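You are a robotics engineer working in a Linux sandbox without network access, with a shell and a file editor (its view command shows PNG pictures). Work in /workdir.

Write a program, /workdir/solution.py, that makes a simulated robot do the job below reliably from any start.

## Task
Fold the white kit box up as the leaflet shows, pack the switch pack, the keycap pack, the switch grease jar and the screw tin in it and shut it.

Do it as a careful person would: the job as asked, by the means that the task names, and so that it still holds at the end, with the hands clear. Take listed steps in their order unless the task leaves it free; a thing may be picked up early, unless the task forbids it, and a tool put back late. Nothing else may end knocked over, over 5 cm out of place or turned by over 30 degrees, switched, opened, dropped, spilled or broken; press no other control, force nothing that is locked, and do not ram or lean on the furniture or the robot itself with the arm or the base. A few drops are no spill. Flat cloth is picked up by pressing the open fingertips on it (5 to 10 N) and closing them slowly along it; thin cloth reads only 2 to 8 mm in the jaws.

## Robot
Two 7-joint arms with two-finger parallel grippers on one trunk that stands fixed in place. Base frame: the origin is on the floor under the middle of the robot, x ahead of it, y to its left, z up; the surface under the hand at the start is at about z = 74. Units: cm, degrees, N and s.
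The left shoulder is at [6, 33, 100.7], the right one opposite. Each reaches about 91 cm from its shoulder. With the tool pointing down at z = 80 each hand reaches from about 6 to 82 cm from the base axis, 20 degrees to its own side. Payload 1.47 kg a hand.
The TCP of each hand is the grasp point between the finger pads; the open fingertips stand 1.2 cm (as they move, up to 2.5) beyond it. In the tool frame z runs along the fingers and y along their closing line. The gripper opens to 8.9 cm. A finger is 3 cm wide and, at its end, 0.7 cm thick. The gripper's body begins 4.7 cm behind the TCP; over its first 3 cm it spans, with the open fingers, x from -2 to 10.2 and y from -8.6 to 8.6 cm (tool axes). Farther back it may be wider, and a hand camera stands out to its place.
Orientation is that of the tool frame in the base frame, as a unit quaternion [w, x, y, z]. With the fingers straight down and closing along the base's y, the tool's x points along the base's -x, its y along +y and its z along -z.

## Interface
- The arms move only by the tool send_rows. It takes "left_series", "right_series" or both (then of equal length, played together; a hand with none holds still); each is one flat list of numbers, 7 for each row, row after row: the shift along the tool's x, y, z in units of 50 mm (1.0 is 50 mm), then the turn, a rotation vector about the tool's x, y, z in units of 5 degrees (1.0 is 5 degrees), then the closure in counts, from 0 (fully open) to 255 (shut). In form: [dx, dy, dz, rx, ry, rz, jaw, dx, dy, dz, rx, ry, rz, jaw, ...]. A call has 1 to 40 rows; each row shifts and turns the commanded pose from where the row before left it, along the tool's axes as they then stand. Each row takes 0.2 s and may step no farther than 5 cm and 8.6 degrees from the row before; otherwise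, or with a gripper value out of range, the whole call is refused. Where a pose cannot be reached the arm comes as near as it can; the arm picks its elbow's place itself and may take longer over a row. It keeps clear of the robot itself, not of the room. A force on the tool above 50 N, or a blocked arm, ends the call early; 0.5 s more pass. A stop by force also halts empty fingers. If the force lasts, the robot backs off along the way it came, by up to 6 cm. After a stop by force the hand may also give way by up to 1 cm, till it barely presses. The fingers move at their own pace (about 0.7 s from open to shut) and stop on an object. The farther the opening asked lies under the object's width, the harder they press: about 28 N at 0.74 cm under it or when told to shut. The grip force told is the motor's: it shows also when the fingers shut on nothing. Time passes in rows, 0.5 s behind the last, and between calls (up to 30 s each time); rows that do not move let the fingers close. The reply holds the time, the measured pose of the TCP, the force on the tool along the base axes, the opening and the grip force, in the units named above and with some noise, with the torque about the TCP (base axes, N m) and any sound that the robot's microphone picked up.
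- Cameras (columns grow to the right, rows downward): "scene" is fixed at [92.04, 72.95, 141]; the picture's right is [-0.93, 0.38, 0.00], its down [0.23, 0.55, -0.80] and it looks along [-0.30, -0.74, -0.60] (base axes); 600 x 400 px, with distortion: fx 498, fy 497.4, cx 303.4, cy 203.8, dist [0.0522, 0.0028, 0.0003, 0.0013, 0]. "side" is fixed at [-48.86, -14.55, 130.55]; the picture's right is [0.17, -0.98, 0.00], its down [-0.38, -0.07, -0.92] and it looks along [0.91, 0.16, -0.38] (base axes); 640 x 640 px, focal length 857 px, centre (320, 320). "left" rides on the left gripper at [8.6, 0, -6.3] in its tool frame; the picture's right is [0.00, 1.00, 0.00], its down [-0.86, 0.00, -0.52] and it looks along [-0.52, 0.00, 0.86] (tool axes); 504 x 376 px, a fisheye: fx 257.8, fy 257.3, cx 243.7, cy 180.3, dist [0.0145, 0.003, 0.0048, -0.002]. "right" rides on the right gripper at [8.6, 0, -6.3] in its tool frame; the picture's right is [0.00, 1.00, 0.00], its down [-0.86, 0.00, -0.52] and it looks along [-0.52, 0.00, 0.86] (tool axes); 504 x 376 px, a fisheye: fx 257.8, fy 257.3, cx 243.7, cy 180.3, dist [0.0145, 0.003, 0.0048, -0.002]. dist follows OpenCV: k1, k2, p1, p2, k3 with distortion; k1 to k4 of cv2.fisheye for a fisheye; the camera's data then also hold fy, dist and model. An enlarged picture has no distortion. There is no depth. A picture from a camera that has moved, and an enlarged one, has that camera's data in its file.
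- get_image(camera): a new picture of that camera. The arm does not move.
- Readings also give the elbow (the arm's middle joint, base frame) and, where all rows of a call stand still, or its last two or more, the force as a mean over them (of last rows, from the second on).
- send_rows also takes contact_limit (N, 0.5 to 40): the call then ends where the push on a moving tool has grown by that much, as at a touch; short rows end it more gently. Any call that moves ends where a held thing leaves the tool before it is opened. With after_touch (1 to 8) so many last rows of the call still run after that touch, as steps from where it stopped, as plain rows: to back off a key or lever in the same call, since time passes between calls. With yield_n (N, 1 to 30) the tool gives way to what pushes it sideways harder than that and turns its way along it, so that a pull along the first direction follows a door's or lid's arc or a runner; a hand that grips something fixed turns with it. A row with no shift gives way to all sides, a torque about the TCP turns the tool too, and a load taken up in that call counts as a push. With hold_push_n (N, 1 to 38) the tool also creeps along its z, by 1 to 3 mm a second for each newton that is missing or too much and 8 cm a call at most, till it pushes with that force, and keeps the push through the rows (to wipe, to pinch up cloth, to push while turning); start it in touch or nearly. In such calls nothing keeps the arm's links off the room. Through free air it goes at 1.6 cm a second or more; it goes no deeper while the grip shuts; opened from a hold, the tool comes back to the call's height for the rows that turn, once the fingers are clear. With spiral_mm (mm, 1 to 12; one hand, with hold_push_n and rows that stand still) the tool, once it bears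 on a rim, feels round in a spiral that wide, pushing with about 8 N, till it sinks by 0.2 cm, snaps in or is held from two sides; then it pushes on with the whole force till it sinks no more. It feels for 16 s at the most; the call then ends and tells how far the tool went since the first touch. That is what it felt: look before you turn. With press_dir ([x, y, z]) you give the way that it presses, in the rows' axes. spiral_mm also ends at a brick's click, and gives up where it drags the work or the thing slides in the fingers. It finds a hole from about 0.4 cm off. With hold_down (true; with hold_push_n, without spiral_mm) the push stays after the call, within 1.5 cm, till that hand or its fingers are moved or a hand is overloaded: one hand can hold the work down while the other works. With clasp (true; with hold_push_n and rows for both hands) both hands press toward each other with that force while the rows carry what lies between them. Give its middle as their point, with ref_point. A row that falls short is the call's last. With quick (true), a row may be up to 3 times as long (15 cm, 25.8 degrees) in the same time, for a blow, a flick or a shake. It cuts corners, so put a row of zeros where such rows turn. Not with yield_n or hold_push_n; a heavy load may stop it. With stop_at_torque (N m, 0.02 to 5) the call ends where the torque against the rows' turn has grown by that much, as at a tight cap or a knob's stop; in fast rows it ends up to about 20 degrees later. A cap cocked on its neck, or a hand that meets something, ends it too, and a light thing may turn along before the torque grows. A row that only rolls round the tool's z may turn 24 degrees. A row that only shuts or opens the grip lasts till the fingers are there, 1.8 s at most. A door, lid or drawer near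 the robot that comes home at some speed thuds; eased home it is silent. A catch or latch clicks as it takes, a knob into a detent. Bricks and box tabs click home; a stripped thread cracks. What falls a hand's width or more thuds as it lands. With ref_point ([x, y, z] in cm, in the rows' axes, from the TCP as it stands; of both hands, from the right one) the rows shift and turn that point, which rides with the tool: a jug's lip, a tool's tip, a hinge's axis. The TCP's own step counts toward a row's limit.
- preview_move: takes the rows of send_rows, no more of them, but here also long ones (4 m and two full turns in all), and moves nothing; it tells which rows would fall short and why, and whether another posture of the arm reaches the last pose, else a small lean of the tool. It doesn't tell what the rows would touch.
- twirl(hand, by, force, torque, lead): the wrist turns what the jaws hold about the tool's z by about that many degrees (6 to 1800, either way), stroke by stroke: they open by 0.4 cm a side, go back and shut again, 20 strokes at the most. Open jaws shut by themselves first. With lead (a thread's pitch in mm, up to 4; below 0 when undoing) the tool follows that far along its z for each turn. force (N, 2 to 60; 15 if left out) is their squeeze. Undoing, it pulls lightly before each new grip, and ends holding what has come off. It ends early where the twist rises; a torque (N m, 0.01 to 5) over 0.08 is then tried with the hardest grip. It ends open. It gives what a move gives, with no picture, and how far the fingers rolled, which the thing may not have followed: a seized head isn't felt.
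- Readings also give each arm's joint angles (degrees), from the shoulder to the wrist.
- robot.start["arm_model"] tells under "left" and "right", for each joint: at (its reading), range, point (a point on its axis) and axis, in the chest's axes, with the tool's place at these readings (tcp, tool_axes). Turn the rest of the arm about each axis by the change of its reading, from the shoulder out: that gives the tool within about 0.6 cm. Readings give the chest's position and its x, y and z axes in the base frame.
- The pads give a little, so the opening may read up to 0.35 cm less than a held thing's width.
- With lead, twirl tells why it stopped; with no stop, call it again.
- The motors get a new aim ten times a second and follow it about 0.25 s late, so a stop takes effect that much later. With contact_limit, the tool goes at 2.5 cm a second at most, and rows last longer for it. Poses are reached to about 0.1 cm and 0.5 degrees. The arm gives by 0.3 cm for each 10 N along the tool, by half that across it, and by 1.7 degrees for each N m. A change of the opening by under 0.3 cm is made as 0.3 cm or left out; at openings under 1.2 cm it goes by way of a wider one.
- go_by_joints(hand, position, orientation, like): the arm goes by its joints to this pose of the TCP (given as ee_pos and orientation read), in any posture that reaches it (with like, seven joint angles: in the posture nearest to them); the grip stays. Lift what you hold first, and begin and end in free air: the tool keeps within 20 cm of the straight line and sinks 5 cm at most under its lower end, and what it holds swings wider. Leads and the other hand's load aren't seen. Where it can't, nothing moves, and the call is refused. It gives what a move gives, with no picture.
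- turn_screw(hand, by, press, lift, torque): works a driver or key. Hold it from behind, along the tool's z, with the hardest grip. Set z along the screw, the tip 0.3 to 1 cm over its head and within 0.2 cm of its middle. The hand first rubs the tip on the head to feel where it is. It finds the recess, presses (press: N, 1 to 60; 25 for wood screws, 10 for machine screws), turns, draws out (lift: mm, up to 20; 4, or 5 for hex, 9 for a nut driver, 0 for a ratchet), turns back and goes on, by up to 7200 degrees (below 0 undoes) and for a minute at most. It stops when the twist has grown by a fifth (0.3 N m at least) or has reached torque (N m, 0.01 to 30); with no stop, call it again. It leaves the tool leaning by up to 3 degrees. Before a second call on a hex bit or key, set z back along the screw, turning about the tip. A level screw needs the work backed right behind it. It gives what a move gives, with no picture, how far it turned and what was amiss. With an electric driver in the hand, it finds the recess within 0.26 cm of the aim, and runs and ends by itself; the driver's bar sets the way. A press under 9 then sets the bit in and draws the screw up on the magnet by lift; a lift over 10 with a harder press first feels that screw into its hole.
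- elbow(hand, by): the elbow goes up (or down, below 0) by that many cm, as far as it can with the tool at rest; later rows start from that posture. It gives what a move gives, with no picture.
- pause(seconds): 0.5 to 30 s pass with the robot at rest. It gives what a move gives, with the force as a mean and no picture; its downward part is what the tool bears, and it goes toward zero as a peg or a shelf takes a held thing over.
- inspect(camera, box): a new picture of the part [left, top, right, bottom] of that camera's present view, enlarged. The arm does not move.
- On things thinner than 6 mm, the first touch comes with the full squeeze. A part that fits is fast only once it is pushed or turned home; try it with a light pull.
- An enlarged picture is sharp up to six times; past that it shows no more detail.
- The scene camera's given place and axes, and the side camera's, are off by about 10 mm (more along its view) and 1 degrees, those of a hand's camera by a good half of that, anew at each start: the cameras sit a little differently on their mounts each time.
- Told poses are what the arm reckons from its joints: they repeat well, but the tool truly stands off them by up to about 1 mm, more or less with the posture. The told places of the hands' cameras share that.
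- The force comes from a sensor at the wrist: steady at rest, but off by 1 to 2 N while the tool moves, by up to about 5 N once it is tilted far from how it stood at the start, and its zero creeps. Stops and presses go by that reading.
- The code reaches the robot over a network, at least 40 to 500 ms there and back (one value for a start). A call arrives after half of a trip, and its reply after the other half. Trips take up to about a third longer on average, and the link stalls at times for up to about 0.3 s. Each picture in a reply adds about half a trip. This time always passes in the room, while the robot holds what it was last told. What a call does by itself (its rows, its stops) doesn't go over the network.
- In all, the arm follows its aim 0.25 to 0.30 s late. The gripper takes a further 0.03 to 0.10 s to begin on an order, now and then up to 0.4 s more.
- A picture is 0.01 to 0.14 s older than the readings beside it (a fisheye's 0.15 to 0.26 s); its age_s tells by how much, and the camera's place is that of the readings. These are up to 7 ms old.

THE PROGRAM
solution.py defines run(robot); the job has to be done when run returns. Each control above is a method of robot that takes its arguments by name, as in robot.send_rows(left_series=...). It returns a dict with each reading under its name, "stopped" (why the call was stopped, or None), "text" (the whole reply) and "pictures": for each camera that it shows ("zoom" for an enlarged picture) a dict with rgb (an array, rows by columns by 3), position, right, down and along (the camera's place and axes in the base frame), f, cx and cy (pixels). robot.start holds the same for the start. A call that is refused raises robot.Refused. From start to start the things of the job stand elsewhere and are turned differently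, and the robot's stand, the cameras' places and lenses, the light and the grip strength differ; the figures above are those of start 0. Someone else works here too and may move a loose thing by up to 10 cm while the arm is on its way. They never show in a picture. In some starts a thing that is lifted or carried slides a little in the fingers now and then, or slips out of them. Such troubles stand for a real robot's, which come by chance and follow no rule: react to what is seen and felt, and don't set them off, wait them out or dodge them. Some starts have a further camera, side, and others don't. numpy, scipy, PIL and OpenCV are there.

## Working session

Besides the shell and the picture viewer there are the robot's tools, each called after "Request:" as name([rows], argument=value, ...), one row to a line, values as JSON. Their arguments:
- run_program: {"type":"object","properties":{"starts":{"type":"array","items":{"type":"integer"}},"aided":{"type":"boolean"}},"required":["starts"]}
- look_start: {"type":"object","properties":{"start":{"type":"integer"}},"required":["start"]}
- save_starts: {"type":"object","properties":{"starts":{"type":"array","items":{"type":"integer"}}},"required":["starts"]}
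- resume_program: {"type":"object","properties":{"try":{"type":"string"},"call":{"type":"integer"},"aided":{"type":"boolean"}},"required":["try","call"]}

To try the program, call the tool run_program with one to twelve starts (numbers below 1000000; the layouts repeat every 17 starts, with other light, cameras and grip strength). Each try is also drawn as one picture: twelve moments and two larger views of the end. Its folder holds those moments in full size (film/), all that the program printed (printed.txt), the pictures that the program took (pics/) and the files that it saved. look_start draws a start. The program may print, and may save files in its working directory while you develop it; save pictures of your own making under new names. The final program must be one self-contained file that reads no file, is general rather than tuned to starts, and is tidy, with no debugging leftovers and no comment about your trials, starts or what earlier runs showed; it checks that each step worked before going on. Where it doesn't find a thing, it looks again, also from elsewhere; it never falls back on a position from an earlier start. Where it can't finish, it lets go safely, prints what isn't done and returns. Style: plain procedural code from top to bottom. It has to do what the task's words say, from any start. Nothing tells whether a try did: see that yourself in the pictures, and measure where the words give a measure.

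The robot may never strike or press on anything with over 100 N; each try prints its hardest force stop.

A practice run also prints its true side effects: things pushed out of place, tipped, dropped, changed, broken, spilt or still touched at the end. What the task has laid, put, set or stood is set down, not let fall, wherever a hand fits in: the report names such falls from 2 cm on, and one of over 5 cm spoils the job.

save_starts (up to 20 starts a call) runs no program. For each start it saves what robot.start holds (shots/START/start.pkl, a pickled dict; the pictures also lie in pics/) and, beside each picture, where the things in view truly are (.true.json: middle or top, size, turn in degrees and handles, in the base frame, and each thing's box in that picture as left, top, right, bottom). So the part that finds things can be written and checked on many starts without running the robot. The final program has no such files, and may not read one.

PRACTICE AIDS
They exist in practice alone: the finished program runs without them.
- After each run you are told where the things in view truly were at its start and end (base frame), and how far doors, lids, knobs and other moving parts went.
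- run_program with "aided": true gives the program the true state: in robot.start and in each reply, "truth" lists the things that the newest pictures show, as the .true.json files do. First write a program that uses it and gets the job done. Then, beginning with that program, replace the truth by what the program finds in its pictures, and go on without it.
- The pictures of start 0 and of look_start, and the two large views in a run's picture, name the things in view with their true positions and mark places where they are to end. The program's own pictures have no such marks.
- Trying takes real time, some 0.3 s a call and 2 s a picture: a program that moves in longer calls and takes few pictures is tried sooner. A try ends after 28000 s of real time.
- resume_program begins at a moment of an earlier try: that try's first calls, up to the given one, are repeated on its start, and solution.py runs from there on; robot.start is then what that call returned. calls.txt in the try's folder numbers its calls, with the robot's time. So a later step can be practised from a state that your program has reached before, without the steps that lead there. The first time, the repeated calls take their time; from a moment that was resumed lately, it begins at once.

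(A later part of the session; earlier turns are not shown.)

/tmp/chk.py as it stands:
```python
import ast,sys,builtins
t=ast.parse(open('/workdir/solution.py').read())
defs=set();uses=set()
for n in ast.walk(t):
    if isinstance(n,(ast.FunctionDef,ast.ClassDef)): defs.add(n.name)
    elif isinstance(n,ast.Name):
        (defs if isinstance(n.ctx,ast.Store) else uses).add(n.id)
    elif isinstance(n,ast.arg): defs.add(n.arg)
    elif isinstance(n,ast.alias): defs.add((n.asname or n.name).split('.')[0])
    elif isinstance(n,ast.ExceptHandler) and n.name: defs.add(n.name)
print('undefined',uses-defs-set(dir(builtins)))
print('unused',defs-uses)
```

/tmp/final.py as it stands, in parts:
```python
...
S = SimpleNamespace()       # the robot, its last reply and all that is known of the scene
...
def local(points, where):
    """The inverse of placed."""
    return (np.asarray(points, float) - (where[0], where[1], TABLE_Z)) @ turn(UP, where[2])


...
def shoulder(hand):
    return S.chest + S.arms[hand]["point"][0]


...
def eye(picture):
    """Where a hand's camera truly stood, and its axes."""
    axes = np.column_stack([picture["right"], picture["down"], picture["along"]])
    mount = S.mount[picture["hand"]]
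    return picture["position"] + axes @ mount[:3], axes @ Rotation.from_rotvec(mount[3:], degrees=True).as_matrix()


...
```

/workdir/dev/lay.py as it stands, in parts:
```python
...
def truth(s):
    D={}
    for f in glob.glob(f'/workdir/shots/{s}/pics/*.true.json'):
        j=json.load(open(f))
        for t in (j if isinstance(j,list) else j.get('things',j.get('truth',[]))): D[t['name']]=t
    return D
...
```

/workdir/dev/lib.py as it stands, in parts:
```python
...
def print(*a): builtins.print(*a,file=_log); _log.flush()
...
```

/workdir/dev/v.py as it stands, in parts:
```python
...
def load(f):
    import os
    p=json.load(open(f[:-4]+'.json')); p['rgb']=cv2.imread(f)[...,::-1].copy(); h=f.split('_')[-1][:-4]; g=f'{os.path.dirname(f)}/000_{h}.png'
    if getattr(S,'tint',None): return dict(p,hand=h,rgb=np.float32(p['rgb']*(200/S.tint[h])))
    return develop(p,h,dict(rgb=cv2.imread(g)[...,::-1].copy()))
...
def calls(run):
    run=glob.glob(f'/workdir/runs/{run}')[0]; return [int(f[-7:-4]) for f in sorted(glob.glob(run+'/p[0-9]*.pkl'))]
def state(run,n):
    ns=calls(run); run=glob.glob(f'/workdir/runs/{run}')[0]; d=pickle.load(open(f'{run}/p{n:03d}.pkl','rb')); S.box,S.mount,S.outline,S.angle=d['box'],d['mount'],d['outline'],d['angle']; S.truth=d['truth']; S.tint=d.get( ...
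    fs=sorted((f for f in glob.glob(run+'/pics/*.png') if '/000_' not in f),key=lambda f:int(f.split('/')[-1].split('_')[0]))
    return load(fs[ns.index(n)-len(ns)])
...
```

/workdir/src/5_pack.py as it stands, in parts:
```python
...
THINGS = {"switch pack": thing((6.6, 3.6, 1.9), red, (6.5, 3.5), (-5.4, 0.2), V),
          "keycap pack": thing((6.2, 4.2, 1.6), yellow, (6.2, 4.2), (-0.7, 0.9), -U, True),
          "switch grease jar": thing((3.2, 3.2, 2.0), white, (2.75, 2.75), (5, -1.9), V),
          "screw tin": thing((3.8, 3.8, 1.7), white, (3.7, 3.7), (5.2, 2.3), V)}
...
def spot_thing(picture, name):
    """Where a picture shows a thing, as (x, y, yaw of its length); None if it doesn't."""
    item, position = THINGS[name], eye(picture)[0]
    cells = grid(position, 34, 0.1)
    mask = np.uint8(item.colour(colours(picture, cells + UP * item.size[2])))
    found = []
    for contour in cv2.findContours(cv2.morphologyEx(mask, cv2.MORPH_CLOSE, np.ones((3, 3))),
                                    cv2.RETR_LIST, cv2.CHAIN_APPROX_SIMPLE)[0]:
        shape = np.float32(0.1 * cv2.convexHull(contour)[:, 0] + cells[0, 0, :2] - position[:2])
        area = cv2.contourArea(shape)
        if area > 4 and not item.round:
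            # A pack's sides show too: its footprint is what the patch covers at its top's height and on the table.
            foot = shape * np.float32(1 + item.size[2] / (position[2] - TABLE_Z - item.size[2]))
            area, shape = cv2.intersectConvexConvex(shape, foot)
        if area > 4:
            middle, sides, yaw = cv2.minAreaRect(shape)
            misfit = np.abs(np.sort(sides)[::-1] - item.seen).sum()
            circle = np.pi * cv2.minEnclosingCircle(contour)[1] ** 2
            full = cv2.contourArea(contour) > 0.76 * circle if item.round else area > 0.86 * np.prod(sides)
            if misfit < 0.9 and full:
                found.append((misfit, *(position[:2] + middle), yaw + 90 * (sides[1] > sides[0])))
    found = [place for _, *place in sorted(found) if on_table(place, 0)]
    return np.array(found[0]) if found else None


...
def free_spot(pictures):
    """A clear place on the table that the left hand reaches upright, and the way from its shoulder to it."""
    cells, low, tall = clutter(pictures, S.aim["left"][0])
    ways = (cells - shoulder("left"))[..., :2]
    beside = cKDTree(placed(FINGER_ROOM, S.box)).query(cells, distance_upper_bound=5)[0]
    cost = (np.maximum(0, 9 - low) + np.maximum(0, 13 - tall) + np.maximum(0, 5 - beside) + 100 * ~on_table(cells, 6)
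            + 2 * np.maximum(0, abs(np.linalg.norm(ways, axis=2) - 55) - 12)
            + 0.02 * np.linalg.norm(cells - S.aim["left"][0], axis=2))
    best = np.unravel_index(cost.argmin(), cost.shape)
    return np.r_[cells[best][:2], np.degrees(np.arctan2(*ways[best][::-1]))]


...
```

```bash
cd /workdir; cp /tmp/final.py solution.py; for d in runs/078*; do echo $d; sed -n '/STEP 2/,$p' $d/log.txt | grep -a "spot \|taken\|^set\|Stuck\|>>\|END\|Error\|unfold"  | cut -c1-150; done
```

```text
runs/078_start101
  spot 129 screw tin [58.58 21.69 45.  ] e [-0.02 -0.11] yaw 35 [58.6, 21.8, 74.8] 0
taken screw tin namespace(camera=array([ 0.87, -0.5 ,  0.  ]), lean=0, width=3.78, direct=False)
{ free_spot  call 137 t 287.7
} free_spot  -> [ 55.58  13.69 -21.3 ] call 137 t 287.7 lbe=-1 lfe~-1 ls=82 rbe=-1 rfe=-1 rs=82
set True
  spot 159 switch grease jar [74.58 28.73 90.  ] e [-0.02 -0.07] yaw 57 [74.6, 28.8, 75.0] 0
taken switch grease jar namespace(camera=array([ 0.34, -0.94,  0.  ]), lean=0, width=3.14, direct=False)
{ free_spot  call 168 t 337.8
} free_spot  -> [ 58.83  21.48 -12.31] call 168 t 337.8 lbe=-1 lfe~-1 ls=82 rbe=-1 rfe=-1 rs=82
set True
  spot 189 keycap pack [ 68.49  25.14 104.04] e [-0.01 -0.16] yaw -1 [68.5, 25.3, 74.8] 0
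taken keycap pack namespace(camera=array([-0., -1.,  0.]), lean=0, width=6.11, direct=False)
{ free_spot  call 198 t 388.2
} free_spot  -> [71.74 34.39  1.2 ] call 198 t 388.2 lbe=-1 lfe~-1 ls=82 rbe=-1 rfe=-1 rs=82
set True
END {'calls': 202, 'pics': 37} t 398.3 real 618 lbe=-1 lfe~-1 ls=82 rbe=-1 rfe=-1 rs=82
runs/078_start217
  spot 137 screw tin [ 52.91   5.24 180.  ] e [-0.09 -0.06] yaw -20 [53.0, 5.3, 74.8] 0
taken screw tin namespace(camera=array([1., 0., 0.]), lean=0, width=3.75, direct=False)
{ free_spot  call 147 t 299.9
} free_spot  -> [ 46.16  15.24 -23.85] call 147 t 299.9 lbe=-1 lfe=-1 ls=82 rbe=-1 rfe=-1 rs=82
set True
  spot 169 switch grease jar [53.66 22.77 33.69] e [-0.14 -0.03] yaw -48 [53.8, 22.8, 75.0] 0
  { unfold_arm left call 172 t 342.9
  } unfold_arm left ->  call 173 t 344.4 lbe=-1 lfe~-1 ls=82 rbe=-1 rfe=-1 rs=82
taken switch grease jar namespace(camera=array([0.5 , 0.87, 0.  ]), lean=0, width=3.12, direct=False)
{ free_spot  call 180 t 355.8
} free_spot  -> [ 47.41  21.77 -15.18] call 180 t 355.8 lbe~-1 lfe~-1 ls=82 rbe=-1 rfe=-1 rs=82
set True
  spot 198 keycap pack [46.39  5.7  82.87] e [-0.01 -0.1 ] yaw -0 [46.4, 5.8, 74.8] 0
taken keycap pack namespace(camera=array([-0., -1.,  0.]), lean=0, width=6.09, direct=False)
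{ free_spot  call 206 t 403.3
} free_spot  -> [ 41.64   8.7  -34.29] call 206 t 403.3 lbe~-1 lfe=-1 ls=82 rbe=-1 rfe=-1 rs=82
set True
END {'calls': 210, 'pics': 36} t 411.4 real 624 lbe~-1 lfe=-1 ls=82 rbe=-1 rfe=-1 rs=82
runs/078_start419
  spot 135 screw tin [54.93 16.12 45.  ] e [0.13 0.02] yaw -86 [54.8, 16.1, 74.8] 0
taken screw tin namespace(camera=array([ 0.87, -0.5 ,  0.  ]), lean=0, width=3.77, direct=False)
{ free_spot  call 143 t 278.6
} free_spot  -> [ 58.68  21.62 -12.19] call 143 t 278.6 lbe=-1 lfe~-1 ls=82 rbe=-1 rfe=-1 rs=82
set True
  spot 162 switch grease jar [ 60.73  12.9  180.  ] e [ 0.13 -0.  ] yaw 80 [60.6, 12.9, 75.0] 0
taken switch grease jar namespace(camera=array([-0.98, -0.17,  0.  ]), lean=0, width=3.15, direct=False)
{ free_spot  call 171 t 322.1
} free_spot  -> [ 50.73  13.65 -23.4 ] call 171 t 322.1 lbe=-1 lfe~-1 ls=82 rbe=-1 rfe=-1 rs=82
set True
  spot 190 keycap pack [ 67.31  19.8  141.12] e [ 0.11 -0.1 ] yaw 0 [67.2, 19.9, 74.8] 0
taken keycap pack namespace(camera=array([-0., -1.,  0.]), lean=0, width=6.07, direct=False)
{ free_spot  call 198 t 364.4
} free_spot  -> [ 58.06  13.3  -20.73] call 198 t 364.4 lbe=-1 lfe~-1 ls=82 rbe=-1 rfe=-1 rs=82
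set True
END {'calls': 202, 'pics': 35} t 375.4 real 583 lbe=-1 lfe~-1 ls=82 rbe=-1 rfe=-1 rs=82
```

```bash
cd /workdir; python - <<'E'
def sub(f,a,b):
    s=open(f).read(); assert s.count(a)==1,(f,a); open(f,'w').write(s.replace(a,b))
sub('src/5_pack.py','''            + 2 * np.maximum(0, abs(np.linalg.norm(ways, axis=2) - 55) - 12)
''','''            + 10 * np.maximum(0, 5.5 - low) + 2 * np.maximum(0, abs(np.linalg.norm(ways, axis=2) - 55) - 12)
''')
E
cat > /tmp/a3.py <<'E'
exec(open('/workdir/dev/v.py').read())
for run,ns in (('078_start217',(137,169,198)),('078_start419',(135,162,190)),('078_start101',(129,159,189))):
    vars(S).update(pickle.load(open(f'/workdir/runs/{run}/state2.pkl','rb'))); cs=calls(run)
    for n in ns:
        ps=[state(run,n),state(run,cs[cs.index(n)+1])]
        for p in ps: p['position']=np.array(p['position'])
        T={k:np.array(v['centre']) for k,v in S.truth.items() if k in THINGS}
        S.aim['left']=(ps[1]['position'],np.eye(3)); f=free_spot(ps)
        print(run,n,f,'from shoulder %.0f'%np.linalg.norm(f[:2]-shoulder('left')[:2]),local((*f[:2],74),S.table)[:2],np.sort([np.linalg.norm(v[:2]-f[:2]) for v in T.values()])[:2])
E
python /tmp/a3.py; cat src/[0-9]_*.py > /tmp/final.py; cp /tmp/final.py solution.py; python /tmp/chk.py; awk 'length>120' solution.py
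```

```text
078_start217 137 [ 46.29  15.43 -23.56] from shoulder 44 [-55.88  16.28] [ 9.63 10.52]
078_start217 169 [ 47.5   21.58 -15.39] from shoulder 43 [-62.03  17.49] [6.41 6.42]
078_start217 198 [ 52.33  18.77 -17.07] from shoulder 48 [-59.22  22.32] [5.51 7.04]
078_start419 135 [ 58.92  21.85 -11.9 ] from shoulder 54 [-47.99   6.07] [7.07 8.51]
078_start419 162 [ 50.85  13.83 -23.14] from shoulder 49 [-36.61   6.03] [ 9.79 10.97]
078_start419 190 [ 57.71  12.96 -21.18] from shoulder 55 [-40.85  11.5 ] [7.15 8.69]
078_start101 129 [ 55.78  13.58 -21.32] from shoulder 53 [-39.62   9.53] [8.69 9.99]
078_start101 159 [ 58.95  21.63 -12.13] from shoulder 54 [-47.56   6.08] [8.74 9.6 ]
078_start101 189 [71.62 34.38  1.2 ] from shoulder 66 [-65.53   6.02] [ 9.6 18.1]
undefined set()
unused {'run', 'colour', 'slack', '_', 'half', 'moment'}
```

```bash
cd /workdir && cmp solution.py /tmp/final.py && cat src/[0-9]_*.py | cmp - solution.py; python /tmp/chk.py; wc -l solution.py; ls
```

```text
undefined set()
unused {'colour', 'slack', 'run', 'moment', '_', 'half'}
1370 solution.py
dev
pics
runs
shots
solution.py
src
start0
```

Request:
run_program(starts=[700,701,702,703,704,705,706,707,708,709,710,711])

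```text
start 700: the program ran to its end; ended at 1231 s after 548 calls; force stops 0; side effects: none; picture: runs/079_start700/film.png
truly, at the start (base frame, cm): white kit box middle [54.9, -20.7, 74.1], turned -137.0 degrees; switch pack middle [64.3, -2.8, 74.9], turned -39.0 degrees; white kit box inside top [55.0, -20.8, 74.3], turned -137.0 degrees; keycap pack middle [72.5, 0.6, 74.8], turned -86.0 degrees; switch grease jar middle [54.6, 1.6, 75.0], turned -69.0 degrees; screw tin middle [65.5, 7.3, 74.8], turned -32.0 degrees; white kit box right side middle [45.6, -29.2, 74.1], turned to 0.0 degrees (shut 90.0, open 0.0); white kit box right front ear middle [39.7, -22.8, 74.1], turned to -0.0 degrees (shut 90.0, open 0.0); white kit box right back ear middle [51.4, -35.5, 74.1], turned to 0.0 degrees (shut 90.0, open 0.0); white kit box front wall middle [49.0, -14.4, 74.1], turned to -0.0 degrees (shut 90.0, open 0.0); white kit box back wall middle [60.7, -27.0, 74.1], turned to -0.0 degrees (shut 90.0, open 0.0); white kit box right lid wing middle [57.9, -40.9, 74.1], turned to 0.0 degrees (shut 90.0, open 0.0); white kit box wall top middle [47.2, -12.4, 74.1], turned to -0.0 degrees (shut 90.0, open 0.0); white kit box inner wall middle [45.4, -10.4, 74.1], turned to -0.0 degrees (shut 90.0, open 0.0); white kit box lid middle [66.1, -32.9, 74.1], turned to -0.0 degrees (shut 90.0, open 0.0); white kit box left front ear middle [58.1, -5.8, 74.1], turned to -0.0 degrees (shut 90.0, open 0.0)
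truly, at the end (base frame, cm): white kit box middle [40.1, -14.9, 74.1], turned -130.0 degrees; switch pack middle [43.8, -10.9, 75.2], turned -39.0 degrees; white kit box inside top [40.3, -15.0, 74.3], turned -130.0 degrees; keycap pack middle [41.5, -15.2, 75.1], turned -40.0 degrees; switch grease jar middle [35.4, -17.5, 75.3], turned -75.0 degrees; screw tin middle [38.7, -20.6, 75.1], turned -48.0 degrees; white kit box lid middle [40.7, -15.4, 79.0], turned to 92.0 degrees (shut 90.0, open 0.0); white kit box wall top middle [35.6, -11.1, 79.0], turned to 81.4 degrees (shut 90.0, open 0.0); white kit box lid flap middle [36.3, -11.7, 77.1], turned to 87.6 degrees (shut 90.0, open 0.0); white kit box inner wall middle [35.9, -11.4, 76.7], turned to 97.6 degrees (shut 90.0, open 0.0); white kit box back wall middle [44.9, -18.9, 76.6], turned to 87.3 degrees (shut 90.0, open 0.0); white kit box front wall middle [35.4, -10.9, 76.6], turned to 89.5 degrees (shut 90.0, open 0.0); white kit box right lid wing middle [34.2, -22.7, 77.3], turned to 87.7 degrees (shut 90.0, open 0.0); white kit box left lid wing middle [46.7, -7.7, 77.3], turned to 87.8 degrees (shut 90.0, open 0.0); white kit box right front ear middle [31.0, -16.7, 76.6], turned to 89.6 degrees (shut 90.0, open 0.0); white kit box left front ear middle [40.3, -5.6, 76.6], turned to 89.6 degrees (shut 90.0, open 0.0)
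truly, parts that move: white kit box right side turns from 90 (shut) to 0 (open) degrees: 0 at the start, 0 to 138.6 on the way, 89.5 at the end; white kit box right front ear turns from 90 (shut) to 0 (open) degrees: -0 at the start, -8.5 to 130.4 on the way, 89.6 at the end; white kit box right back ear turns from 90 (shut) to 0 (open) degrees: 0 at the start, -8.5 to 168.9 on the way, 90.1 at the end; white kit box front wall turns from 90 (shut) to 0 (open) degrees: -0 at the start, -0 to 91.8 on the way, 89.5 at the end; white kit box back wall turns from 90 (shut) to 0 (open) degrees: -0 at the start, -0.1 to 87.3 on the way, 87.3 at the end; white kit box right lid wing turns from 90 (shut) to 0 (open) degrees: 0 at the start, 0 to 143.3 on the way, 87.7 at the end; white kit box wall top turns from 90 (shut) to 0 (open) degrees: -0 at the start, -0.5 to 98.6 on the way, 81.4 at the end; white kit box inner wall turns from 90 (shut) to 0 (open) degrees: -0 at the start, -0.6 to 109 on the way, 97.6 at the end
The box is folded, packed and shut.

start 701: the program ran to its end; ended at 1108 s after 543 calls; force stops 0; side effects: none; picture: runs/079_start701/film.png
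truly, at the start (base frame, cm): white kit box middle [44.7, -11.1, 74.1], turned -138.0 degrees; switch pack middle [62.7, 4.8, 74.9], turned -118.0 degrees; white kit box inside top [44.8, -11.2, 74.3], turned -138.0 degrees; keycap pack middle [63.4, 23.6, 74.8], turned 49.0 degrees; switch grease jar middle [59.2, 13.8, 75.0], turned 123.0 degrees; screw tin middle [69.0, 16.3, 74.8], turned -104.0 degrees; white kit box back wall middle [50.4, -17.5, 74.1], turned to -0.0 degrees (shut 90.0, open 0.0); white kit box front wall middle [38.9, -4.7, 74.1], turned to -0.0 degrees (shut 90.0, open 0.0); white kit box right side middle [35.3, -19.5, 74.1], turned to 0.0 degrees (shut 90.0, open 0.0); white kit box wall top middle [37.1, -2.7, 74.1], turned to -0.0 degrees (shut 90.0, open 0.0); white kit box right back ear middle [41.0, -25.8, 74.1], turned to 0.0 degrees (shut 90.0, open 0.0); white kit box left side middle [54.0, -2.7, 74.1], turned to 0.0 degrees (shut 90.0, open 0.0); white kit box right front ear middle [29.5, -13.0, 74.1], turned to -0.0 degrees (shut 90.0, open 0.0); white kit box inner wall middle [35.3, -0.7, 74.1], turned to -0.0 degrees (shut 90.0, open 0.0); white kit box lid middle [55.8, -23.4, 74.1], turned to -0.0 degrees (shut 90.0, open 0.0); white kit box left back ear middle [59.7, -9.0, 74.1], turned to 0.0 degrees (shut 90.0, open 0.0)
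truly, at the end (base frame, cm): white kit box middle [34.8, -6.8, 74.1], turned -133.0 degrees; switch pack middle [38.6, -3.2, 75.2], turned -43.0 degrees; white kit box inside top [34.9, -7.0, 74.3], turned -133.0 degrees; keycap pack middle [36.0, -7.1, 75.1], turned 138.0 degrees; switch grease jar middle [30.1, -9.4, 75.3], turned 110.0 degrees; screw tin middle [33.0, -12.3, 75.1], turned -118.0 degrees; white kit box lid middle [35.3, -7.3, 79.1], turned to 91.7 degrees (shut 90.0, open 0.0); white kit box wall top middle [30.5, -2.9, 79.0], turned to 81.9 degrees (shut 90.0, open 0.0); white kit box lid flap middle [31.1, -3.4, 77.2], turned to 87.8 degrees (shut 90.0, open 0.0); white kit box inner wall middle [30.8, -3.1, 76.7], turned to 97.1 degrees (shut 90.0, open 0.0); white kit box back wall middle [39.4, -11.1, 76.6], turned to 87.3 degrees (shut 90.0, open 0.0); white kit box front wall middle [30.3, -2.6, 76.6], turned to 89.4 degrees (shut 90.0, open 0.0); white kit box right lid wing middle [28.5, -14.3, 77.3], turned to 87.7 degrees (shut 90.0, open 0.0); white kit box left lid wing middle [41.7, 0.0, 77.3], turned to 89.2 degrees (shut 90.0, open 0.0); white kit box right front ear middle [25.6, -8.2, 76.6], turned to 89.6 degrees (shut 90.0, open 0.0); white kit box left front ear middle [35.4, 2.4, 76.6], turned to 89.6 degrees (shut 90.0, open 0.0)
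truly, parts that move: white kit box back wall turns from 90 (shut) to 0 (open) degrees: -0 at the start, -0.5 to 87.3 on the way, 87.3 at the end; white kit box front wall turns from 90 (shut) to 0 (open) degrees: -0 at the start, -0 to 92.8 on the way, 89.4 at the end; white kit box right side turns from 90 (shut) to 0 (open) degrees: 0 at the start, 0 to 137.4 on the way, 89.5 at the end; white kit box wall top turns from 90 (shut) to 0 (open) degrees: -0 at the start, -0.6 to 98.2 on the way, 81.9 at the end; white kit box right back ear turns from 90 (shut) to 0 (open) degrees: 0 at the start, -6 to 170.8 on the way, 89.4 at the end; white kit box left side turns from 90 (shut) to 0 (open) degrees: 0 at the start, 0 to 139.3 on the way, 89.5 at the end; white kit box right front ear turns from 90 (shut) to 0 (open) degrees: -0 at the start, -6.1 to 128.3 on the way, 89.6 at the end; white kit box inner wall turns from 90 (shut) to 0 (open) degrees: -0 at the start, -0.4 to 109.9 on the way, 97.1 at the end
The box is folded, packed and shut.

start 702: the program ran to its end; ended at 1059 s after 570 calls; force stops 0; side effects: none; picture: runs/079_start702/film.png
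truly, at the start (base frame, cm): white kit box middle [53.9, -22.9, 74.1], turned -116.0 degrees; switch pack middle [67.5, -6.3, 74.9], turned -109.0 degrees; white kit box inside top [54.1, -23.0, 74.3], turned -116.0 degrees; keycap pack middle [80.7, 15.0, 74.8], turned -100.0 degrees; switch grease jar middle [77.3, 0.8, 75.0], turned 160.0 degrees; screw tin middle [64.2, 1.3, 74.8], turned -150.0 degrees; white kit box right front ear middle [40.5, -30.3, 74.1], turned to -0.0 degrees (shut 90.0, open 0.0); white kit box front wall middle [46.2, -19.1, 74.1], turned to -0.0 degrees (shut 90.0, open 0.0); white kit box wall top middle [43.8, -17.9, 74.1], turned to -0.0 degrees (shut 90.0, open 0.0); white kit box right side middle [48.3, -34.2, 74.1], turned to 0.0 degrees (shut 90.0, open 0.0); white kit box inner wall middle [41.4, -16.7, 74.1], turned to -0.0 degrees (shut 90.0, open 0.0); white kit box right back ear middle [56.0, -38.0, 74.1], turned to 0.0 degrees (shut 90.0, open 0.0); white kit box back wall middle [61.6, -26.8, 74.1], turned to -0.0 degrees (shut 90.0, open 0.0); white kit box left front ear middle [51.7, -7.8, 74.1], turned to -0.0 degrees (shut 90.0, open 0.0); white kit box left side middle [59.5, -11.7, 74.1], turned to 0.0 degrees (shut 90.0, open 0.0); white kit box right lid wing middle [64.0, -40.7, 74.1], turned to 0.0 degrees (shut 90.0, open 0.0)
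truly, at the end (base frame, cm): white kit box middle [45.5, -15.0, 74.1], turned -135.0 degrees; switch pack middle [49.3, -11.2, 75.2], turned -45.0 degrees; white kit box inside top [45.6, -15.1, 74.3], turned -135.0 degrees; keycap pack middle [46.6, -15.1, 75.1], turned -45.0 degrees; switch grease jar middle [40.7, -17.4, 75.3], turned 163.0 degrees; screw tin middle [43.4, -20.5, 75.1], turned -154.0 degrees; white kit box lid middle [46.0, -15.5, 79.1], turned to 91.6 degrees (shut 90.0, open 0.0); white kit box wall top middle [41.3, -10.9, 79.0], turned to 81.7 degrees (shut 90.0, open 0.0); white kit box lid flap middle [41.9, -11.5, 77.2], turned to 87.9 degrees (shut 90.0, open 0.0); white kit box inner wall middle [41.6, -11.1, 76.7], turned to 97.3 degrees (shut 90.0, open 0.0); white kit box front wall middle [41.1, -10.6, 76.6], turned to 89.5 degrees (shut 90.0, open 0.0); white kit box back wall middle [49.9, -19.5, 76.6], turned to 87.3 degrees (shut 90.0, open 0.0); white kit box right lid wing middle [38.8, -22.2, 77.3], turned to 87.7 degrees (shut 90.0, open 0.0); white kit box left lid wing middle [52.6, -8.5, 77.3], turned to 91.2 degrees (shut 90.0, open 0.0); white kit box right front ear middle [36.2, -16.0, 76.6], turned to 89.6 degrees (shut 90.0, open 0.0); white kit box left front ear middle [46.5, -5.8, 76.6], turned to 89.6 degrees (shut 90.0, open 0.0)
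truly, parts that move: white kit box right front ear turns from 90 (shut) to 0 (open) degrees: -0 at the start, -8.2 to 129.5 on the way, 89.6 at the end; white kit box front wall turns from 90 (shut) to 0 (open) degrees: -0 at the start, -0 to 92.3 on the way, 89.5 at the end; white kit box wall top turns from 90 (shut) to 0 (open) degrees: -0 at the start, -0.4 to 98.1 on the way, 81.7 at the end; white kit box right side turns from 90 (shut) to 0 (open) degrees: 0 at the start, 0 to 138.5 on the way, 89.6 at the end; white kit box inner wall turns from 90 (shut) to 0 (open) degrees: -0 at the start, -0.5 to 109.3 on the way, 97.3 at the end; white kit box right back ear turns from 90 (shut) to 0 (open) degrees: 0 at the start, -8.2 to 172 on the way, 91 at the end; white kit box back wall turns from 90 (shut) to 0 (open) degrees: -0 at the start, -0.1 to 87.3 on the way, 87.3 at the end; white kit box left front ear turns from 90 (shut) to 0 (open) degrees: -0 at the start, -7.5 to 129 on the way, 89.6 at the end
The box is folded, packed and shut.

start 703: the program ran to its end; ended at 972 s after 531 calls; force stops 0; side effects: none; picture: runs/079_start703/film.png
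truly, at the start (base frame, cm): white kit box middle [41.3, -9.1, 74.1], turned -146.0 degrees; switch pack middle [59.9, 1.9, 74.9], turned -106.0 degrees; white kit box inside top [41.4, -9.3, 74.3], turned -146.0 degrees; keycap pack middle [59.5, 16.7, 74.8], turned -156.0 degrees; switch grease jar middle [55.4, 9.7, 75.0], turned -143.0 degrees; screw tin middle [71.2, 14.5, 74.8], turned -84.0 degrees; white kit box back wall middle [46.1, -16.2, 74.1], turned to -0.0 degrees (shut 90.0, open 0.0); white kit box lid middle [50.6, -22.9, 74.1], turned to -0.0 degrees (shut 90.0, open 0.0); white kit box right back ear middle [35.7, -23.2, 74.1], turned to 0.0 degrees (shut 90.0, open 0.0); white kit box right side middle [30.9, -16.2, 74.1], turned to 0.0 degrees (shut 90.0, open 0.0); white kit box right lid wing middle [41.3, -29.5, 74.1], turned to 0.0 degrees (shut 90.0, open 0.0); white kit box left back ear middle [56.5, -9.1, 74.1], turned to 0.0 degrees (shut 90.0, open 0.0); white kit box front wall middle [36.5, -2.0, 74.1], turned to -0.0 degrees (shut 90.0, open 0.0); white kit box left side middle [51.7, -2.1, 74.1], turned to 0.0 degrees (shut 90.0, open 0.0); white kit box left lid wing middle [60.3, -16.7, 74.1], turned to 0.0 degrees (shut 90.0, open 0.0); white kit box lid flap middle [54.9, -29.2, 74.1], turned to 0.0 degrees (shut 90.0, open 0.0)
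truly, at the end (base frame, cm): white kit box middle [37.3, -11.5, 74.1], turned -139.0 degrees; switch pack middle [41.4, -8.2, 75.2], turned -49.0 degrees; white kit box inside top [37.4, -11.6, 74.3], turned -139.0 degrees; keycap pack middle [38.2, -11.8, 75.1], turned -49.0 degrees; switch grease jar middle [32.2, -13.6, 75.3], turned -157.0 degrees; screw tin middle [34.8, -16.8, 75.1], turned -98.0 degrees; white kit box lid middle [37.8, -12.0, 79.0], turned to 91.9 degrees (shut 90.0, open 0.0); white kit box wall top middle [33.4, -7.1, 79.0], turned to 81.5 degrees (shut 90.0, open 0.0); white kit box lid flap middle [34.0, -7.7, 77.1], turned to 87.6 degrees (shut 90.0, open 0.0); white kit box inner wall middle [33.7, -7.3, 76.7], turned to 97.5 degrees (shut 90.0, open 0.0); white kit box front wall middle [33.2, -6.8, 76.6], turned to 89.5 degrees (shut 90.0, open 0.0); white kit box back wall middle [41.4, -16.2, 76.6], turned to 87.3 degrees (shut 90.0, open 0.0); white kit box right lid wing middle [30.2, -18.2, 77.3], turned to 87.7 degrees (shut 90.0, open 0.0); white kit box left lid wing middle [44.9, -5.4, 77.3], turned to 91.1 degrees (shut 90.0, open 0.0); white kit box right front ear middle [28.0, -11.8, 76.6], turned to 89.6 degrees (shut 90.0, open 0.0); white kit box left front ear middle [38.9, -2.3, 76.6], turned to 89.6 degrees (shut 90.0, open 0.0)
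truly, parts that move: white kit box back wall turns from 90 (shut) to 0 (open) degrees: -0 at the start, -0.3 to 87.3 on the way, 87.3 at the end; white kit box lid turns from 90 (shut) to 0 (open) degrees: -0 at the start, -1.3 to 92.9 on the way, 91.9 at the end; white kit box right back ear turns from 90 (shut) to 0 (open) degrees: 0 at the start, -8 to 172 on the way, 89.4 at the end; white kit box right side turns from 90 (shut) to 0 (open) degrees: 0 at the start, 0 to 138.4 on the way, 89.5 at the end; white kit box right lid wing turns from 90 (shut) to 0 (open) degrees: 0 at the start, 0 to 143 on the way, 87.7 at the end; white kit box left back ear turns from 90 (shut) to 0 (open) degrees: 0 at the start, -11.2 to 167.7 on the way, 89.4 at the end; white kit box front wall turns from 90 (shut) to 0 (open) degrees: -0 at the start, -0 to 92.7 on the way, 89.5 at the end; white kit box left side turns from 90 (shut) to 0 (open) degrees: 0 at the start, 0 to 139.9 on the way, 89.5 at the end
The box is folded, packed and shut.

start 704: the program ran to its end; ended at 1002 s after 543 calls; force stops 0; side effects: none; picture: runs/079_start704/film.png
truly, at the start (base frame, cm): white kit box middle [44.2, -10.4, 74.1], turned -136.0 degrees; switch pack middle [61.3, 1.4, 74.9], turned -37.0 degrees; white kit box inside top [44.3, -10.5, 74.3], turned -136.0 degrees; keycap pack middle [64.4, 8.9, 74.8], turned 129.0 degrees; switch grease jar middle [72.3, 13.4, 75.0], turned -65.0 degrees; screw tin middle [78.7, 18.2, 74.8], turned -49.0 degrees; white kit box right back ear middle [41.2, -25.3, 74.1], turned to 0.0 degrees (shut 90.0, open 0.0); white kit box back wall middle [50.2, -16.5, 74.1], turned to -0.0 degrees (shut 90.0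, open 0.0); white kit box right lid wing middle [47.8, -30.5, 74.1], turned to 0.0 degrees (shut 90.0, open 0.0); white kit box right side middle [35.2, -19.2, 74.1], turned to 0.0 degrees (shut 90.0, open 0.0); white kit box lid middle [55.8, -22.3, 74.1], turned to -0.0 degrees (shut 90.0, open 0.0); white kit box lid flap middle [61.1, -27.7, 74.1], turned to 0.0 degrees (shut 90.0, open 0.0); white kit box right front ear middle [29.1, -12.9, 74.1], turned to -0.0 degrees (shut 90.0, open 0.0); white kit box front wall middle [38.2, -4.3, 74.1], turned to -0.0 degrees (shut 90.0, open 0.0); white kit box left back ear middle [59.1, -7.7, 74.1], turned to 0.0 degrees (shut 90.0, open 0.0); white kit box left lid wing middle [64.2, -14.5, 74.1], turned to 0.0 degrees (shut 90.0, open 0.0)
truly, at the end (base frame, cm): white kit box middle [38.6, -9.3, 74.1], turned -130.0 degrees; switch pack middle [42.2, -5.4, 75.2], turned -40.0 degrees; white kit box inside top [38.7, -9.4, 74.3], turned -130.0 degrees; keycap pack middle [39.9, -9.5, 75.1], turned 140.0 degrees; switch grease jar middle [34.1, -12.2, 75.3], turned -75.0 degrees; screw tin middle [37.0, -14.9, 75.1], turned -54.0 degrees; white kit box lid middle [39.2, -9.8, 79.0], turned to 91.8 degrees (shut 90.0, open 0.0); white kit box wall top middle [34.1, -5.6, 79.0], turned to 80.4 degrees (shut 90.0, open 0.0); white kit box lid flap middle [34.7, -6.1, 77.1], turned to 87.7 degrees (shut 90.0, open 0.0); white kit box inner wall middle [34.4, -5.8, 76.7], turned to 98.6 degrees (shut 90.0, open 0.0); white kit box back wall middle [43.4, -13.3, 76.6], turned to 87.3 degrees (shut 90.0, open 0.0); white kit box front wall middle [33.8, -5.4, 76.6], turned to 89.5 degrees (shut 90.0, open 0.0); white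 kit box right lid wing middle [32.7, -17.1, 77.3], turned to 87.7 degrees (shut 90.0, open 0.0); white kit box left lid wing middle [45.1, -2.1, 77.3], turned to 89.7 degrees (shut 90.0, open 0.0); white kit box right front ear middle [29.5, -11.2, 76.6], turned to 89.6 degrees (shut 90.0, open 0.0); white kit box right back ear middle [38.3, -18.8, 76.6], turned to 89.4 degrees (shut 90.0, open 0.0)
truly, parts that move: white kit box right back ear turns from 90 (shut) to 0 (open) degrees: 0 at the start, -5 to 171.5 on the way, 89.4 at the end; white kit box back wall turns from 90 (shut) to 0 (open) degrees: -0 at the start, -0.2 to 87.3 on the way, 87.3 at the end; white kit box right lid wing turns from 90 (shut) to 0 (open) degrees: 0 at the start, 0 to 140.9 on the way, 87.7 at the end; white kit box right side turns from 90 (shut) to 0 (open) degrees: 0 at the start, 0 to 137 on the way, 89.5 at the end; white kit box lid turns from 90 (shut) to 0 (open) degrees: -0 at the start, -0.1 to 92.9 on the way, 91.8 at the end; white kit box lid flap turns from 90 (shut) to 0 (open) degrees: 0 at the start, 0 to 126.5 on the way, 87.7 at the end; white kit box right front ear turns from 90 (shut) to 0 (open) degrees: -0 at the start, -5.1 to 128.8 on the way, 89.6 at the end; white kit box front wall turns from 90 (shut) to 0 (open) degrees: -0 at the start, -0.1 to 93 on the way, 89.5 at the end
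The box is folded, packed and shut.

start 705: the program ran to its end; ended at 1200 s after 575 calls; force stops 0; side effects: none; picture: runs/079_start705/film.png
truly, at the start (base frame, cm): white kit box middle [50.3, -27.3, 74.1], turned -149.0 degrees; switch pack middle [65.8, -13.8, 74.9], turned 46.0 degrees; white kit box inside top [50.3, -27.5, 74.3], turned -149.0 degrees; keycap pack middle [80.5, -1.3, 74.8], turned -22.0 degrees; switch grease jar middle [61.8, -1.2, 75.0], turned 152.0 degrees; screw tin middle [68.3, -5.1, 74.8], turned 82.0 degrees; white kit box back wall middle [54.7, -34.7, 74.1], turned to -0.0 degrees (shut 90.0, open 0.0); white kit box lid middle [58.9, -41.6, 74.1], turned to -0.0 degrees (shut 90.0, open 0.0); white kit box right back ear middle [43.9, -41.1, 74.1], turned to 0.0 degrees (shut 90.0, open 0.0); white kit box left back ear middle [65.4, -28.1, 74.1], turned to 0.0 degrees (shut 90.0, open 0.0); white kit box right side middle [39.5, -33.8, 74.1], turned to 0.0 degrees (shut 90.0, open 0.0); white kit box right lid wing middle [49.2, -47.7, 74.1], turned to 0.0 degrees (shut 90.0, open 0.0); white kit box left side middle [61.0, -20.8, 74.1], turned to 0.0 degrees (shut 90.0, open 0.0); white kit box left lid wing middle [68.8, -35.9, 74.1], turned to 0.0 degrees (shut 90.0, open 0.0); white kit box front wall middle [45.8, -20.0, 74.1], turned to -0.0 degrees (shut 90.0, open 0.0); white kit box lid flap middle [62.8, -48.1, 74.1], turned to 0.0 degrees (shut 90.0, open 0.0)
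truly, at the end (base frame, cm): white kit box middle [40.7, -19.4, 74.1], turned -140.0 degrees; switch pack middle [44.9, -16.2, 75.2], turned -49.0 degrees; white kit box inside top [40.8, -19.5, 74.3], turned -140.0 degrees; keycap pack middle [41.8, -19.7, 75.1], turned 131.0 degrees; switch grease jar middle [35.8, -21.4, 75.3], turned 142.0 degrees; screw tin middle [38.2, -24.8, 75.1], turned 77.0 degrees; white kit box lid middle [41.2, -20.0, 79.1], turned to 91.5 degrees (shut 90.0, open 0.0); white kit box wall top middle [36.9, -14.9, 79.0], turned to 82.2 degrees (shut 90.0, open 0.0); white kit box lid flap middle [37.4, -15.6, 77.2], turned to 88.0 degrees (shut 90.0, open 0.0); white kit box inner wall middle [37.2, -15.2, 76.7], turned to 96.9 degrees (shut 90.0, open 0.0); white kit box front wall middle [36.7, -14.7, 76.6], turned to 89.4 degrees (shut 90.0, open 0.0); white kit box back wall middle [44.7, -24.2, 76.6], turned to 87.2 degrees (shut 90.0, open 0.0); white kit box right lid wing middle [33.5, -26.0, 77.3], turned to 87.7 degrees (shut 90.0, open 0.0); white kit box left lid wing middle [48.4, -13.4, 77.3], turned to 88.0 degrees (shut 90.0, open 0.0); white kit box right front ear middle [31.4, -19.6, 76.6], turned to 89.6 degrees (shut 90.0, open 0.0); white kit box left front ear middle [42.4, -10.3, 76.6], turned to 89.6 degrees (shut 90.0, open 0.0)
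truly, parts that move: white kit box back wall turns from 90 (shut) to 0 (open) degrees: -0 at the start, -0.3 to 87.2 on the way, 87.2 at the end; white kit box lid turns from 90 (shut) to 0 (open) degrees: -0 at the start, -0.1 to 92.9 on the way, 91.5 at the end; white kit box right back ear turns from 90 (shut) to 0 (open) degrees: 0 at the start, -6.6 to 169 on the way, 89.4 at the end; white kit box left back ear turns from 90 (shut) to 0 (open) degrees: 0 at the start, -5.3 to 169.3 on the way, 89.4 at the end; white kit box right side turns from 90 (shut) to 0 (open) degrees: 0 at the start, 0 to 137.7 on the way, 89.5 at the end; white kit box right lid wing turns from 90 (shut) to 0 (open) degrees: 0 at the start, 0 to 142 on the way, 87.7 at the end; white kit box left side turns from 90 (shut) to 0 (open) degrees: 0 at the start, 0 to 137.1 on the way, 89.5 at the end; white kit box left lid wing turns from 90 (shut) to 0 (open) degrees: 0 at the start, 0 to 148.8 on the way, 88 at the end
The box is folded, packed and shut.

start 706: the program ran to its end; ended at 1150 s after 567 calls; force stops 0; side effects: none; picture: runs/079_start706/film.png
truly, at the start (base frame, cm): white kit box middle [53.4, -11.2, 74.1], turned -141.0 degrees; switch pack middle [73.4, 1.1, 74.9], turned -156.0 degrees; white kit box inside top [53.5, -11.4, 74.3], turned -141.0 degrees; keycap pack middle [87.6, 13.3, 74.8], turned -11.0 degrees; switch grease jar middle [70.0, 16.4, 75.0], turned -173.0 degrees; screw tin middle [77.6, 17.8, 74.8], turned 48.0 degrees; white kit box right side middle [43.7, -19.2, 74.1], turned to 0.0 degrees (shut 90.0, open 0.0); white kit box front wall middle [48.0, -4.6, 74.1], turned to -0.0 degrees (shut 90.0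, open 0.0); white kit box back wall middle [58.8, -17.9, 74.1], turned to -0.0 degrees (shut 90.0, open 0.0); white kit box right front ear middle [38.2, -12.4, 74.1], turned to -0.0 degrees (shut 90.0, open 0.0); white kit box right back ear middle [49.1, -25.8, 74.1], turned to 0.0 degrees (shut 90.0, open 0.0); white kit box wall top middle [46.3, -2.5, 74.1], turned to -0.0 degrees (shut 90.0, open 0.0); white kit box inner wall middle [44.6, -0.4, 74.1], turned to -0.0 degrees (shut 90.0, open 0.0); white kit box lid middle [63.9, -24.1, 74.1], turned to -0.0 degrees (shut 90.0, open 0.0); white kit box left side middle [63.2, -3.3, 74.1], turned to 0.0 degrees (shut 90.0, open 0.0); white kit box right lid wing middle [55.2, -31.6, 74.1], turned to 0.0 degrees (shut 90.0, open 0.0)
truly, at the end (base frame, cm): white kit box middle [44.5, -10.5, 74.1], turned -130.0 degrees; switch pack middle [48.0, -6.5, 75.2], turned -41.0 degrees; white kit box inside top [44.6, -10.6, 74.3], turned -130.0 degrees; keycap pack middle [45.4, -10.4, 75.1], turned 140.0 degrees; switch grease jar middle [39.9, -13.2, 75.3], turned 180.0 degrees; screw tin middle [42.9, -16.1, 75.1], turned 46.0 degrees; white kit box lid middle [45.0, -10.9, 79.1], turned to 91.3 degrees (shut 90.0, open 0.0); white kit box wall top middle [40.0, -6.7, 79.0], turned to 81.9 degrees (shut 90.0, open 0.0); white kit box lid flap middle [40.6, -7.2, 77.3], turned to 88.1 degrees (shut 90.0, open 0.0); white kit box inner wall middle [40.3, -6.9, 76.7], turned to 97.1 degrees (shut 90.0, open 0.0); white kit box back wall middle [49.2, -14.5, 76.6], turned to 87.2 degrees (shut 90.0, open 0.0); white kit box front wall middle [39.7, -6.4, 76.6], turned to 89.5 degrees (shut 90.0, open 0.0); white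 kit box left lid wing middle [51.0, -3.3, 77.3], turned to 90.3 degrees (shut 90.0, open 0.0); white kit box right lid wing middle [38.4, -18.2, 77.3], turned to 87.7 degrees (shut 90.0, open 0.0); white kit box left front ear middle [44.7, -1.1, 76.6], turned to 89.6 degrees (shut 90.0, open 0.0); white kit box right front ear middle [35.3, -12.2, 76.6], turned to 89.6 degrees (shut 90.0, open 0.0)
truly, parts that move: white kit box right side turns from 90 (shut) to 0 (open) degrees: 0 at the start, 0 to 139 on the way, 89.4 at the end; white kit box front wall turns from 90 (shut) to 0 (open) degrees: -0 at the start, -0.1 to 90 on the way, 89.5 at the end; white kit box back wall turns from 90 (shut) to 0 (open) degrees: -0 at the start, -0.4 to 87.2 on the way, 87.2 at the end; white kit box right front ear turns from 90 (shut) to 0 (open) degrees: -0 at the start, -9.3 to 128.4 on the way, 89.6 at the end; white kit box right back ear turns from 90 (shut) to 0 (open) degrees: 0 at the start, -9.3 to 172 on the way, 91.5 at the end; white kit box wall top turns from 90 (shut) to 0 (open) degrees: -0 at the start, -0.5 to 97.6 on the way, 81.9 at the end; white kit box inner wall turns from 90 (shut) to 0 (open) degrees: -0 at the start, -0.2 to 107.1 on the way, 97.1 at the end; white kit box lid turns from 90 (shut) to 0 (open) degrees: -0 at the start, -2.1 to 92.1 on the way, 91.3 at the end
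The box is folded, packed and shut.

start 707: the program ran to its end; ended at 1185 s after 576 calls; force stops 0; side effects: none; picture: runs/079_start707/film.png
truly, at the start (base frame, cm): white kit box middle [51.4, -8.5, 74.1], turned -124.0 degrees; switch pack middle [84.7, 17.5, 74.9], turned 153.0 degrees; white kit box inside top [51.6, -8.6, 74.3], turned -124.0 degrees; keycap pack middle [70.6, 19.6, 74.8], turned -62.0 degrees; switch grease jar middle [69.2, 8.7, 75.0], turned -55.0 degrees; screw tin middle [73.4, 1.8, 74.8], turned 36.0 degrees; white kit box front wall middle [44.3, -3.8, 74.1], turned to -0.0 degrees (shut 90.0, open 0.0); white kit box right side middle [44.5, -19.0, 74.1], turned to 0.0 degrees (shut 90.0, open 0.0); white kit box right front ear middle [37.2, -14.1, 74.1], turned to -0.0 degrees (shut 90.0, open 0.0); white kit box wall top middle [42.0, -2.3, 74.1], turned to -0.0 degrees (shut 90.0, open 0.0); white kit box inner wall middle [39.7, -0.8, 74.1], turned to -0.0 degrees (shut 90.0, open 0.0); white kit box back wall middle [58.6, -13.3, 74.1], turned to -0.0 degrees (shut 90.0, open 0.0); white kit box right back ear middle [51.6, -23.7, 74.1], turned to 0.0 degrees (shut 90.0, open 0.0); white kit box left side middle [58.4, 1.9, 74.1], turned to 0.0 degrees (shut 90.0, open 0.0); white kit box left front ear middle [51.1, 6.8, 74.1], turned to -0.0 degrees (shut 90.0, open 0.0); white kit box lid middle [65.3, -17.7, 74.1], turned to -0.0 degrees (shut 90.0, open 0.0)
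truly, at the end (base frame, cm): white kit box middle [45.3, -9.5, 74.1], turned -129.0 degrees; switch pack middle [48.9, -5.3, 75.2], turned 141.0 degrees; white kit box inside top [45.5, -9.6, 74.3], turned -129.0 degrees; keycap pack middle [46.5, -9.5, 75.1], turned -39.0 degrees; switch grease jar middle [40.9, -12.1, 75.3], turned -64.0 degrees; screw tin middle [43.9, -15.0, 75.1], turned 31.0 degrees; white kit box lid middle [45.9, -10.0, 79.1], turned to 91.5 degrees (shut 90.0, open 0.0); white kit box wall top middle [40.8, -5.8, 79.0], turned to 81.7 degrees (shut 90.0, open 0.0); white kit box lid flap middle [41.5, -6.4, 77.2], turned to 88.0 degrees (shut 90.0, open 0.0); white kit box inner wall middle [41.1, -6.1, 76.7], turned to 97.4 degrees (shut 90.0, open 0.0); white kit box front wall middle [40.6, -5.6, 76.6], turned to 89.4 degrees (shut 90.0, open 0.0); white kit box back wall middle [50.2, -13.5, 76.6], turned to 87.3 degrees (shut 90.0, open 0.0); white kit box left lid wing middle [51.8, -2.3, 77.3], turned to 88.4 degrees (shut 90.0, open 0.0); white kit box right lid wing middle [39.5, -17.4, 77.3], turned to 87.7 degrees (shut 90.0, open 0.0); white kit box left front ear middle [45.4, -0.2, 76.6], turned to 89.6 degrees (shut 90.0, open 0.0); white kit box right front ear middle [36.2, -11.4, 76.6], turned to 89.6 degrees (shut 90.0, open 0.0)
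truly, parts that move: white kit box front wall turns from 90 (shut) to 0 (open) degrees: -0 at the start, -0 to 91.6 on the way, 89.4 at the end; white kit box right side turns from 90 (shut) to 0 (open) degrees: 0 at the start, 0 to 138.7 on the way, 89.5 at the end; white kit box right front ear turns from 90 (shut) to 0 (open) degrees: -0 at the start, -8.6 to 128.3 on the way, 89.6 at the end; white kit box wall top turns from 90 (shut) to 0 (open) degrees: -0 at the start, -0.4 to 97.8 on the way, 81.7 at the end; white kit box inner wall turns from 90 (shut) to 0 (open) degrees: -0 at the start, -0.5 to 109.2 on the way, 97.4 at the end; white kit box back wall turns from 90 (shut) to 0 (open) degrees: -0 at the start, -0.2 to 87.3 on the way, 87.3 at the end; white kit box right back ear turns from 90 (shut) to 0 (open) degrees: 0 at the start, -8.6 to 169 on the way, 89.7 at the end; white kit box left side turns from 90 (shut) to 0 (open) degrees: 0 at the start, 0 to 137.9 on the way, 89.5 at the end
What the left hand held slipped out of its fingers.
The box is folded, packed and shut.

start 708: the program ran to its end; ended at 1014 s after 527 calls; force stops 0; side effects: none; picture: runs/079_start708/film.png
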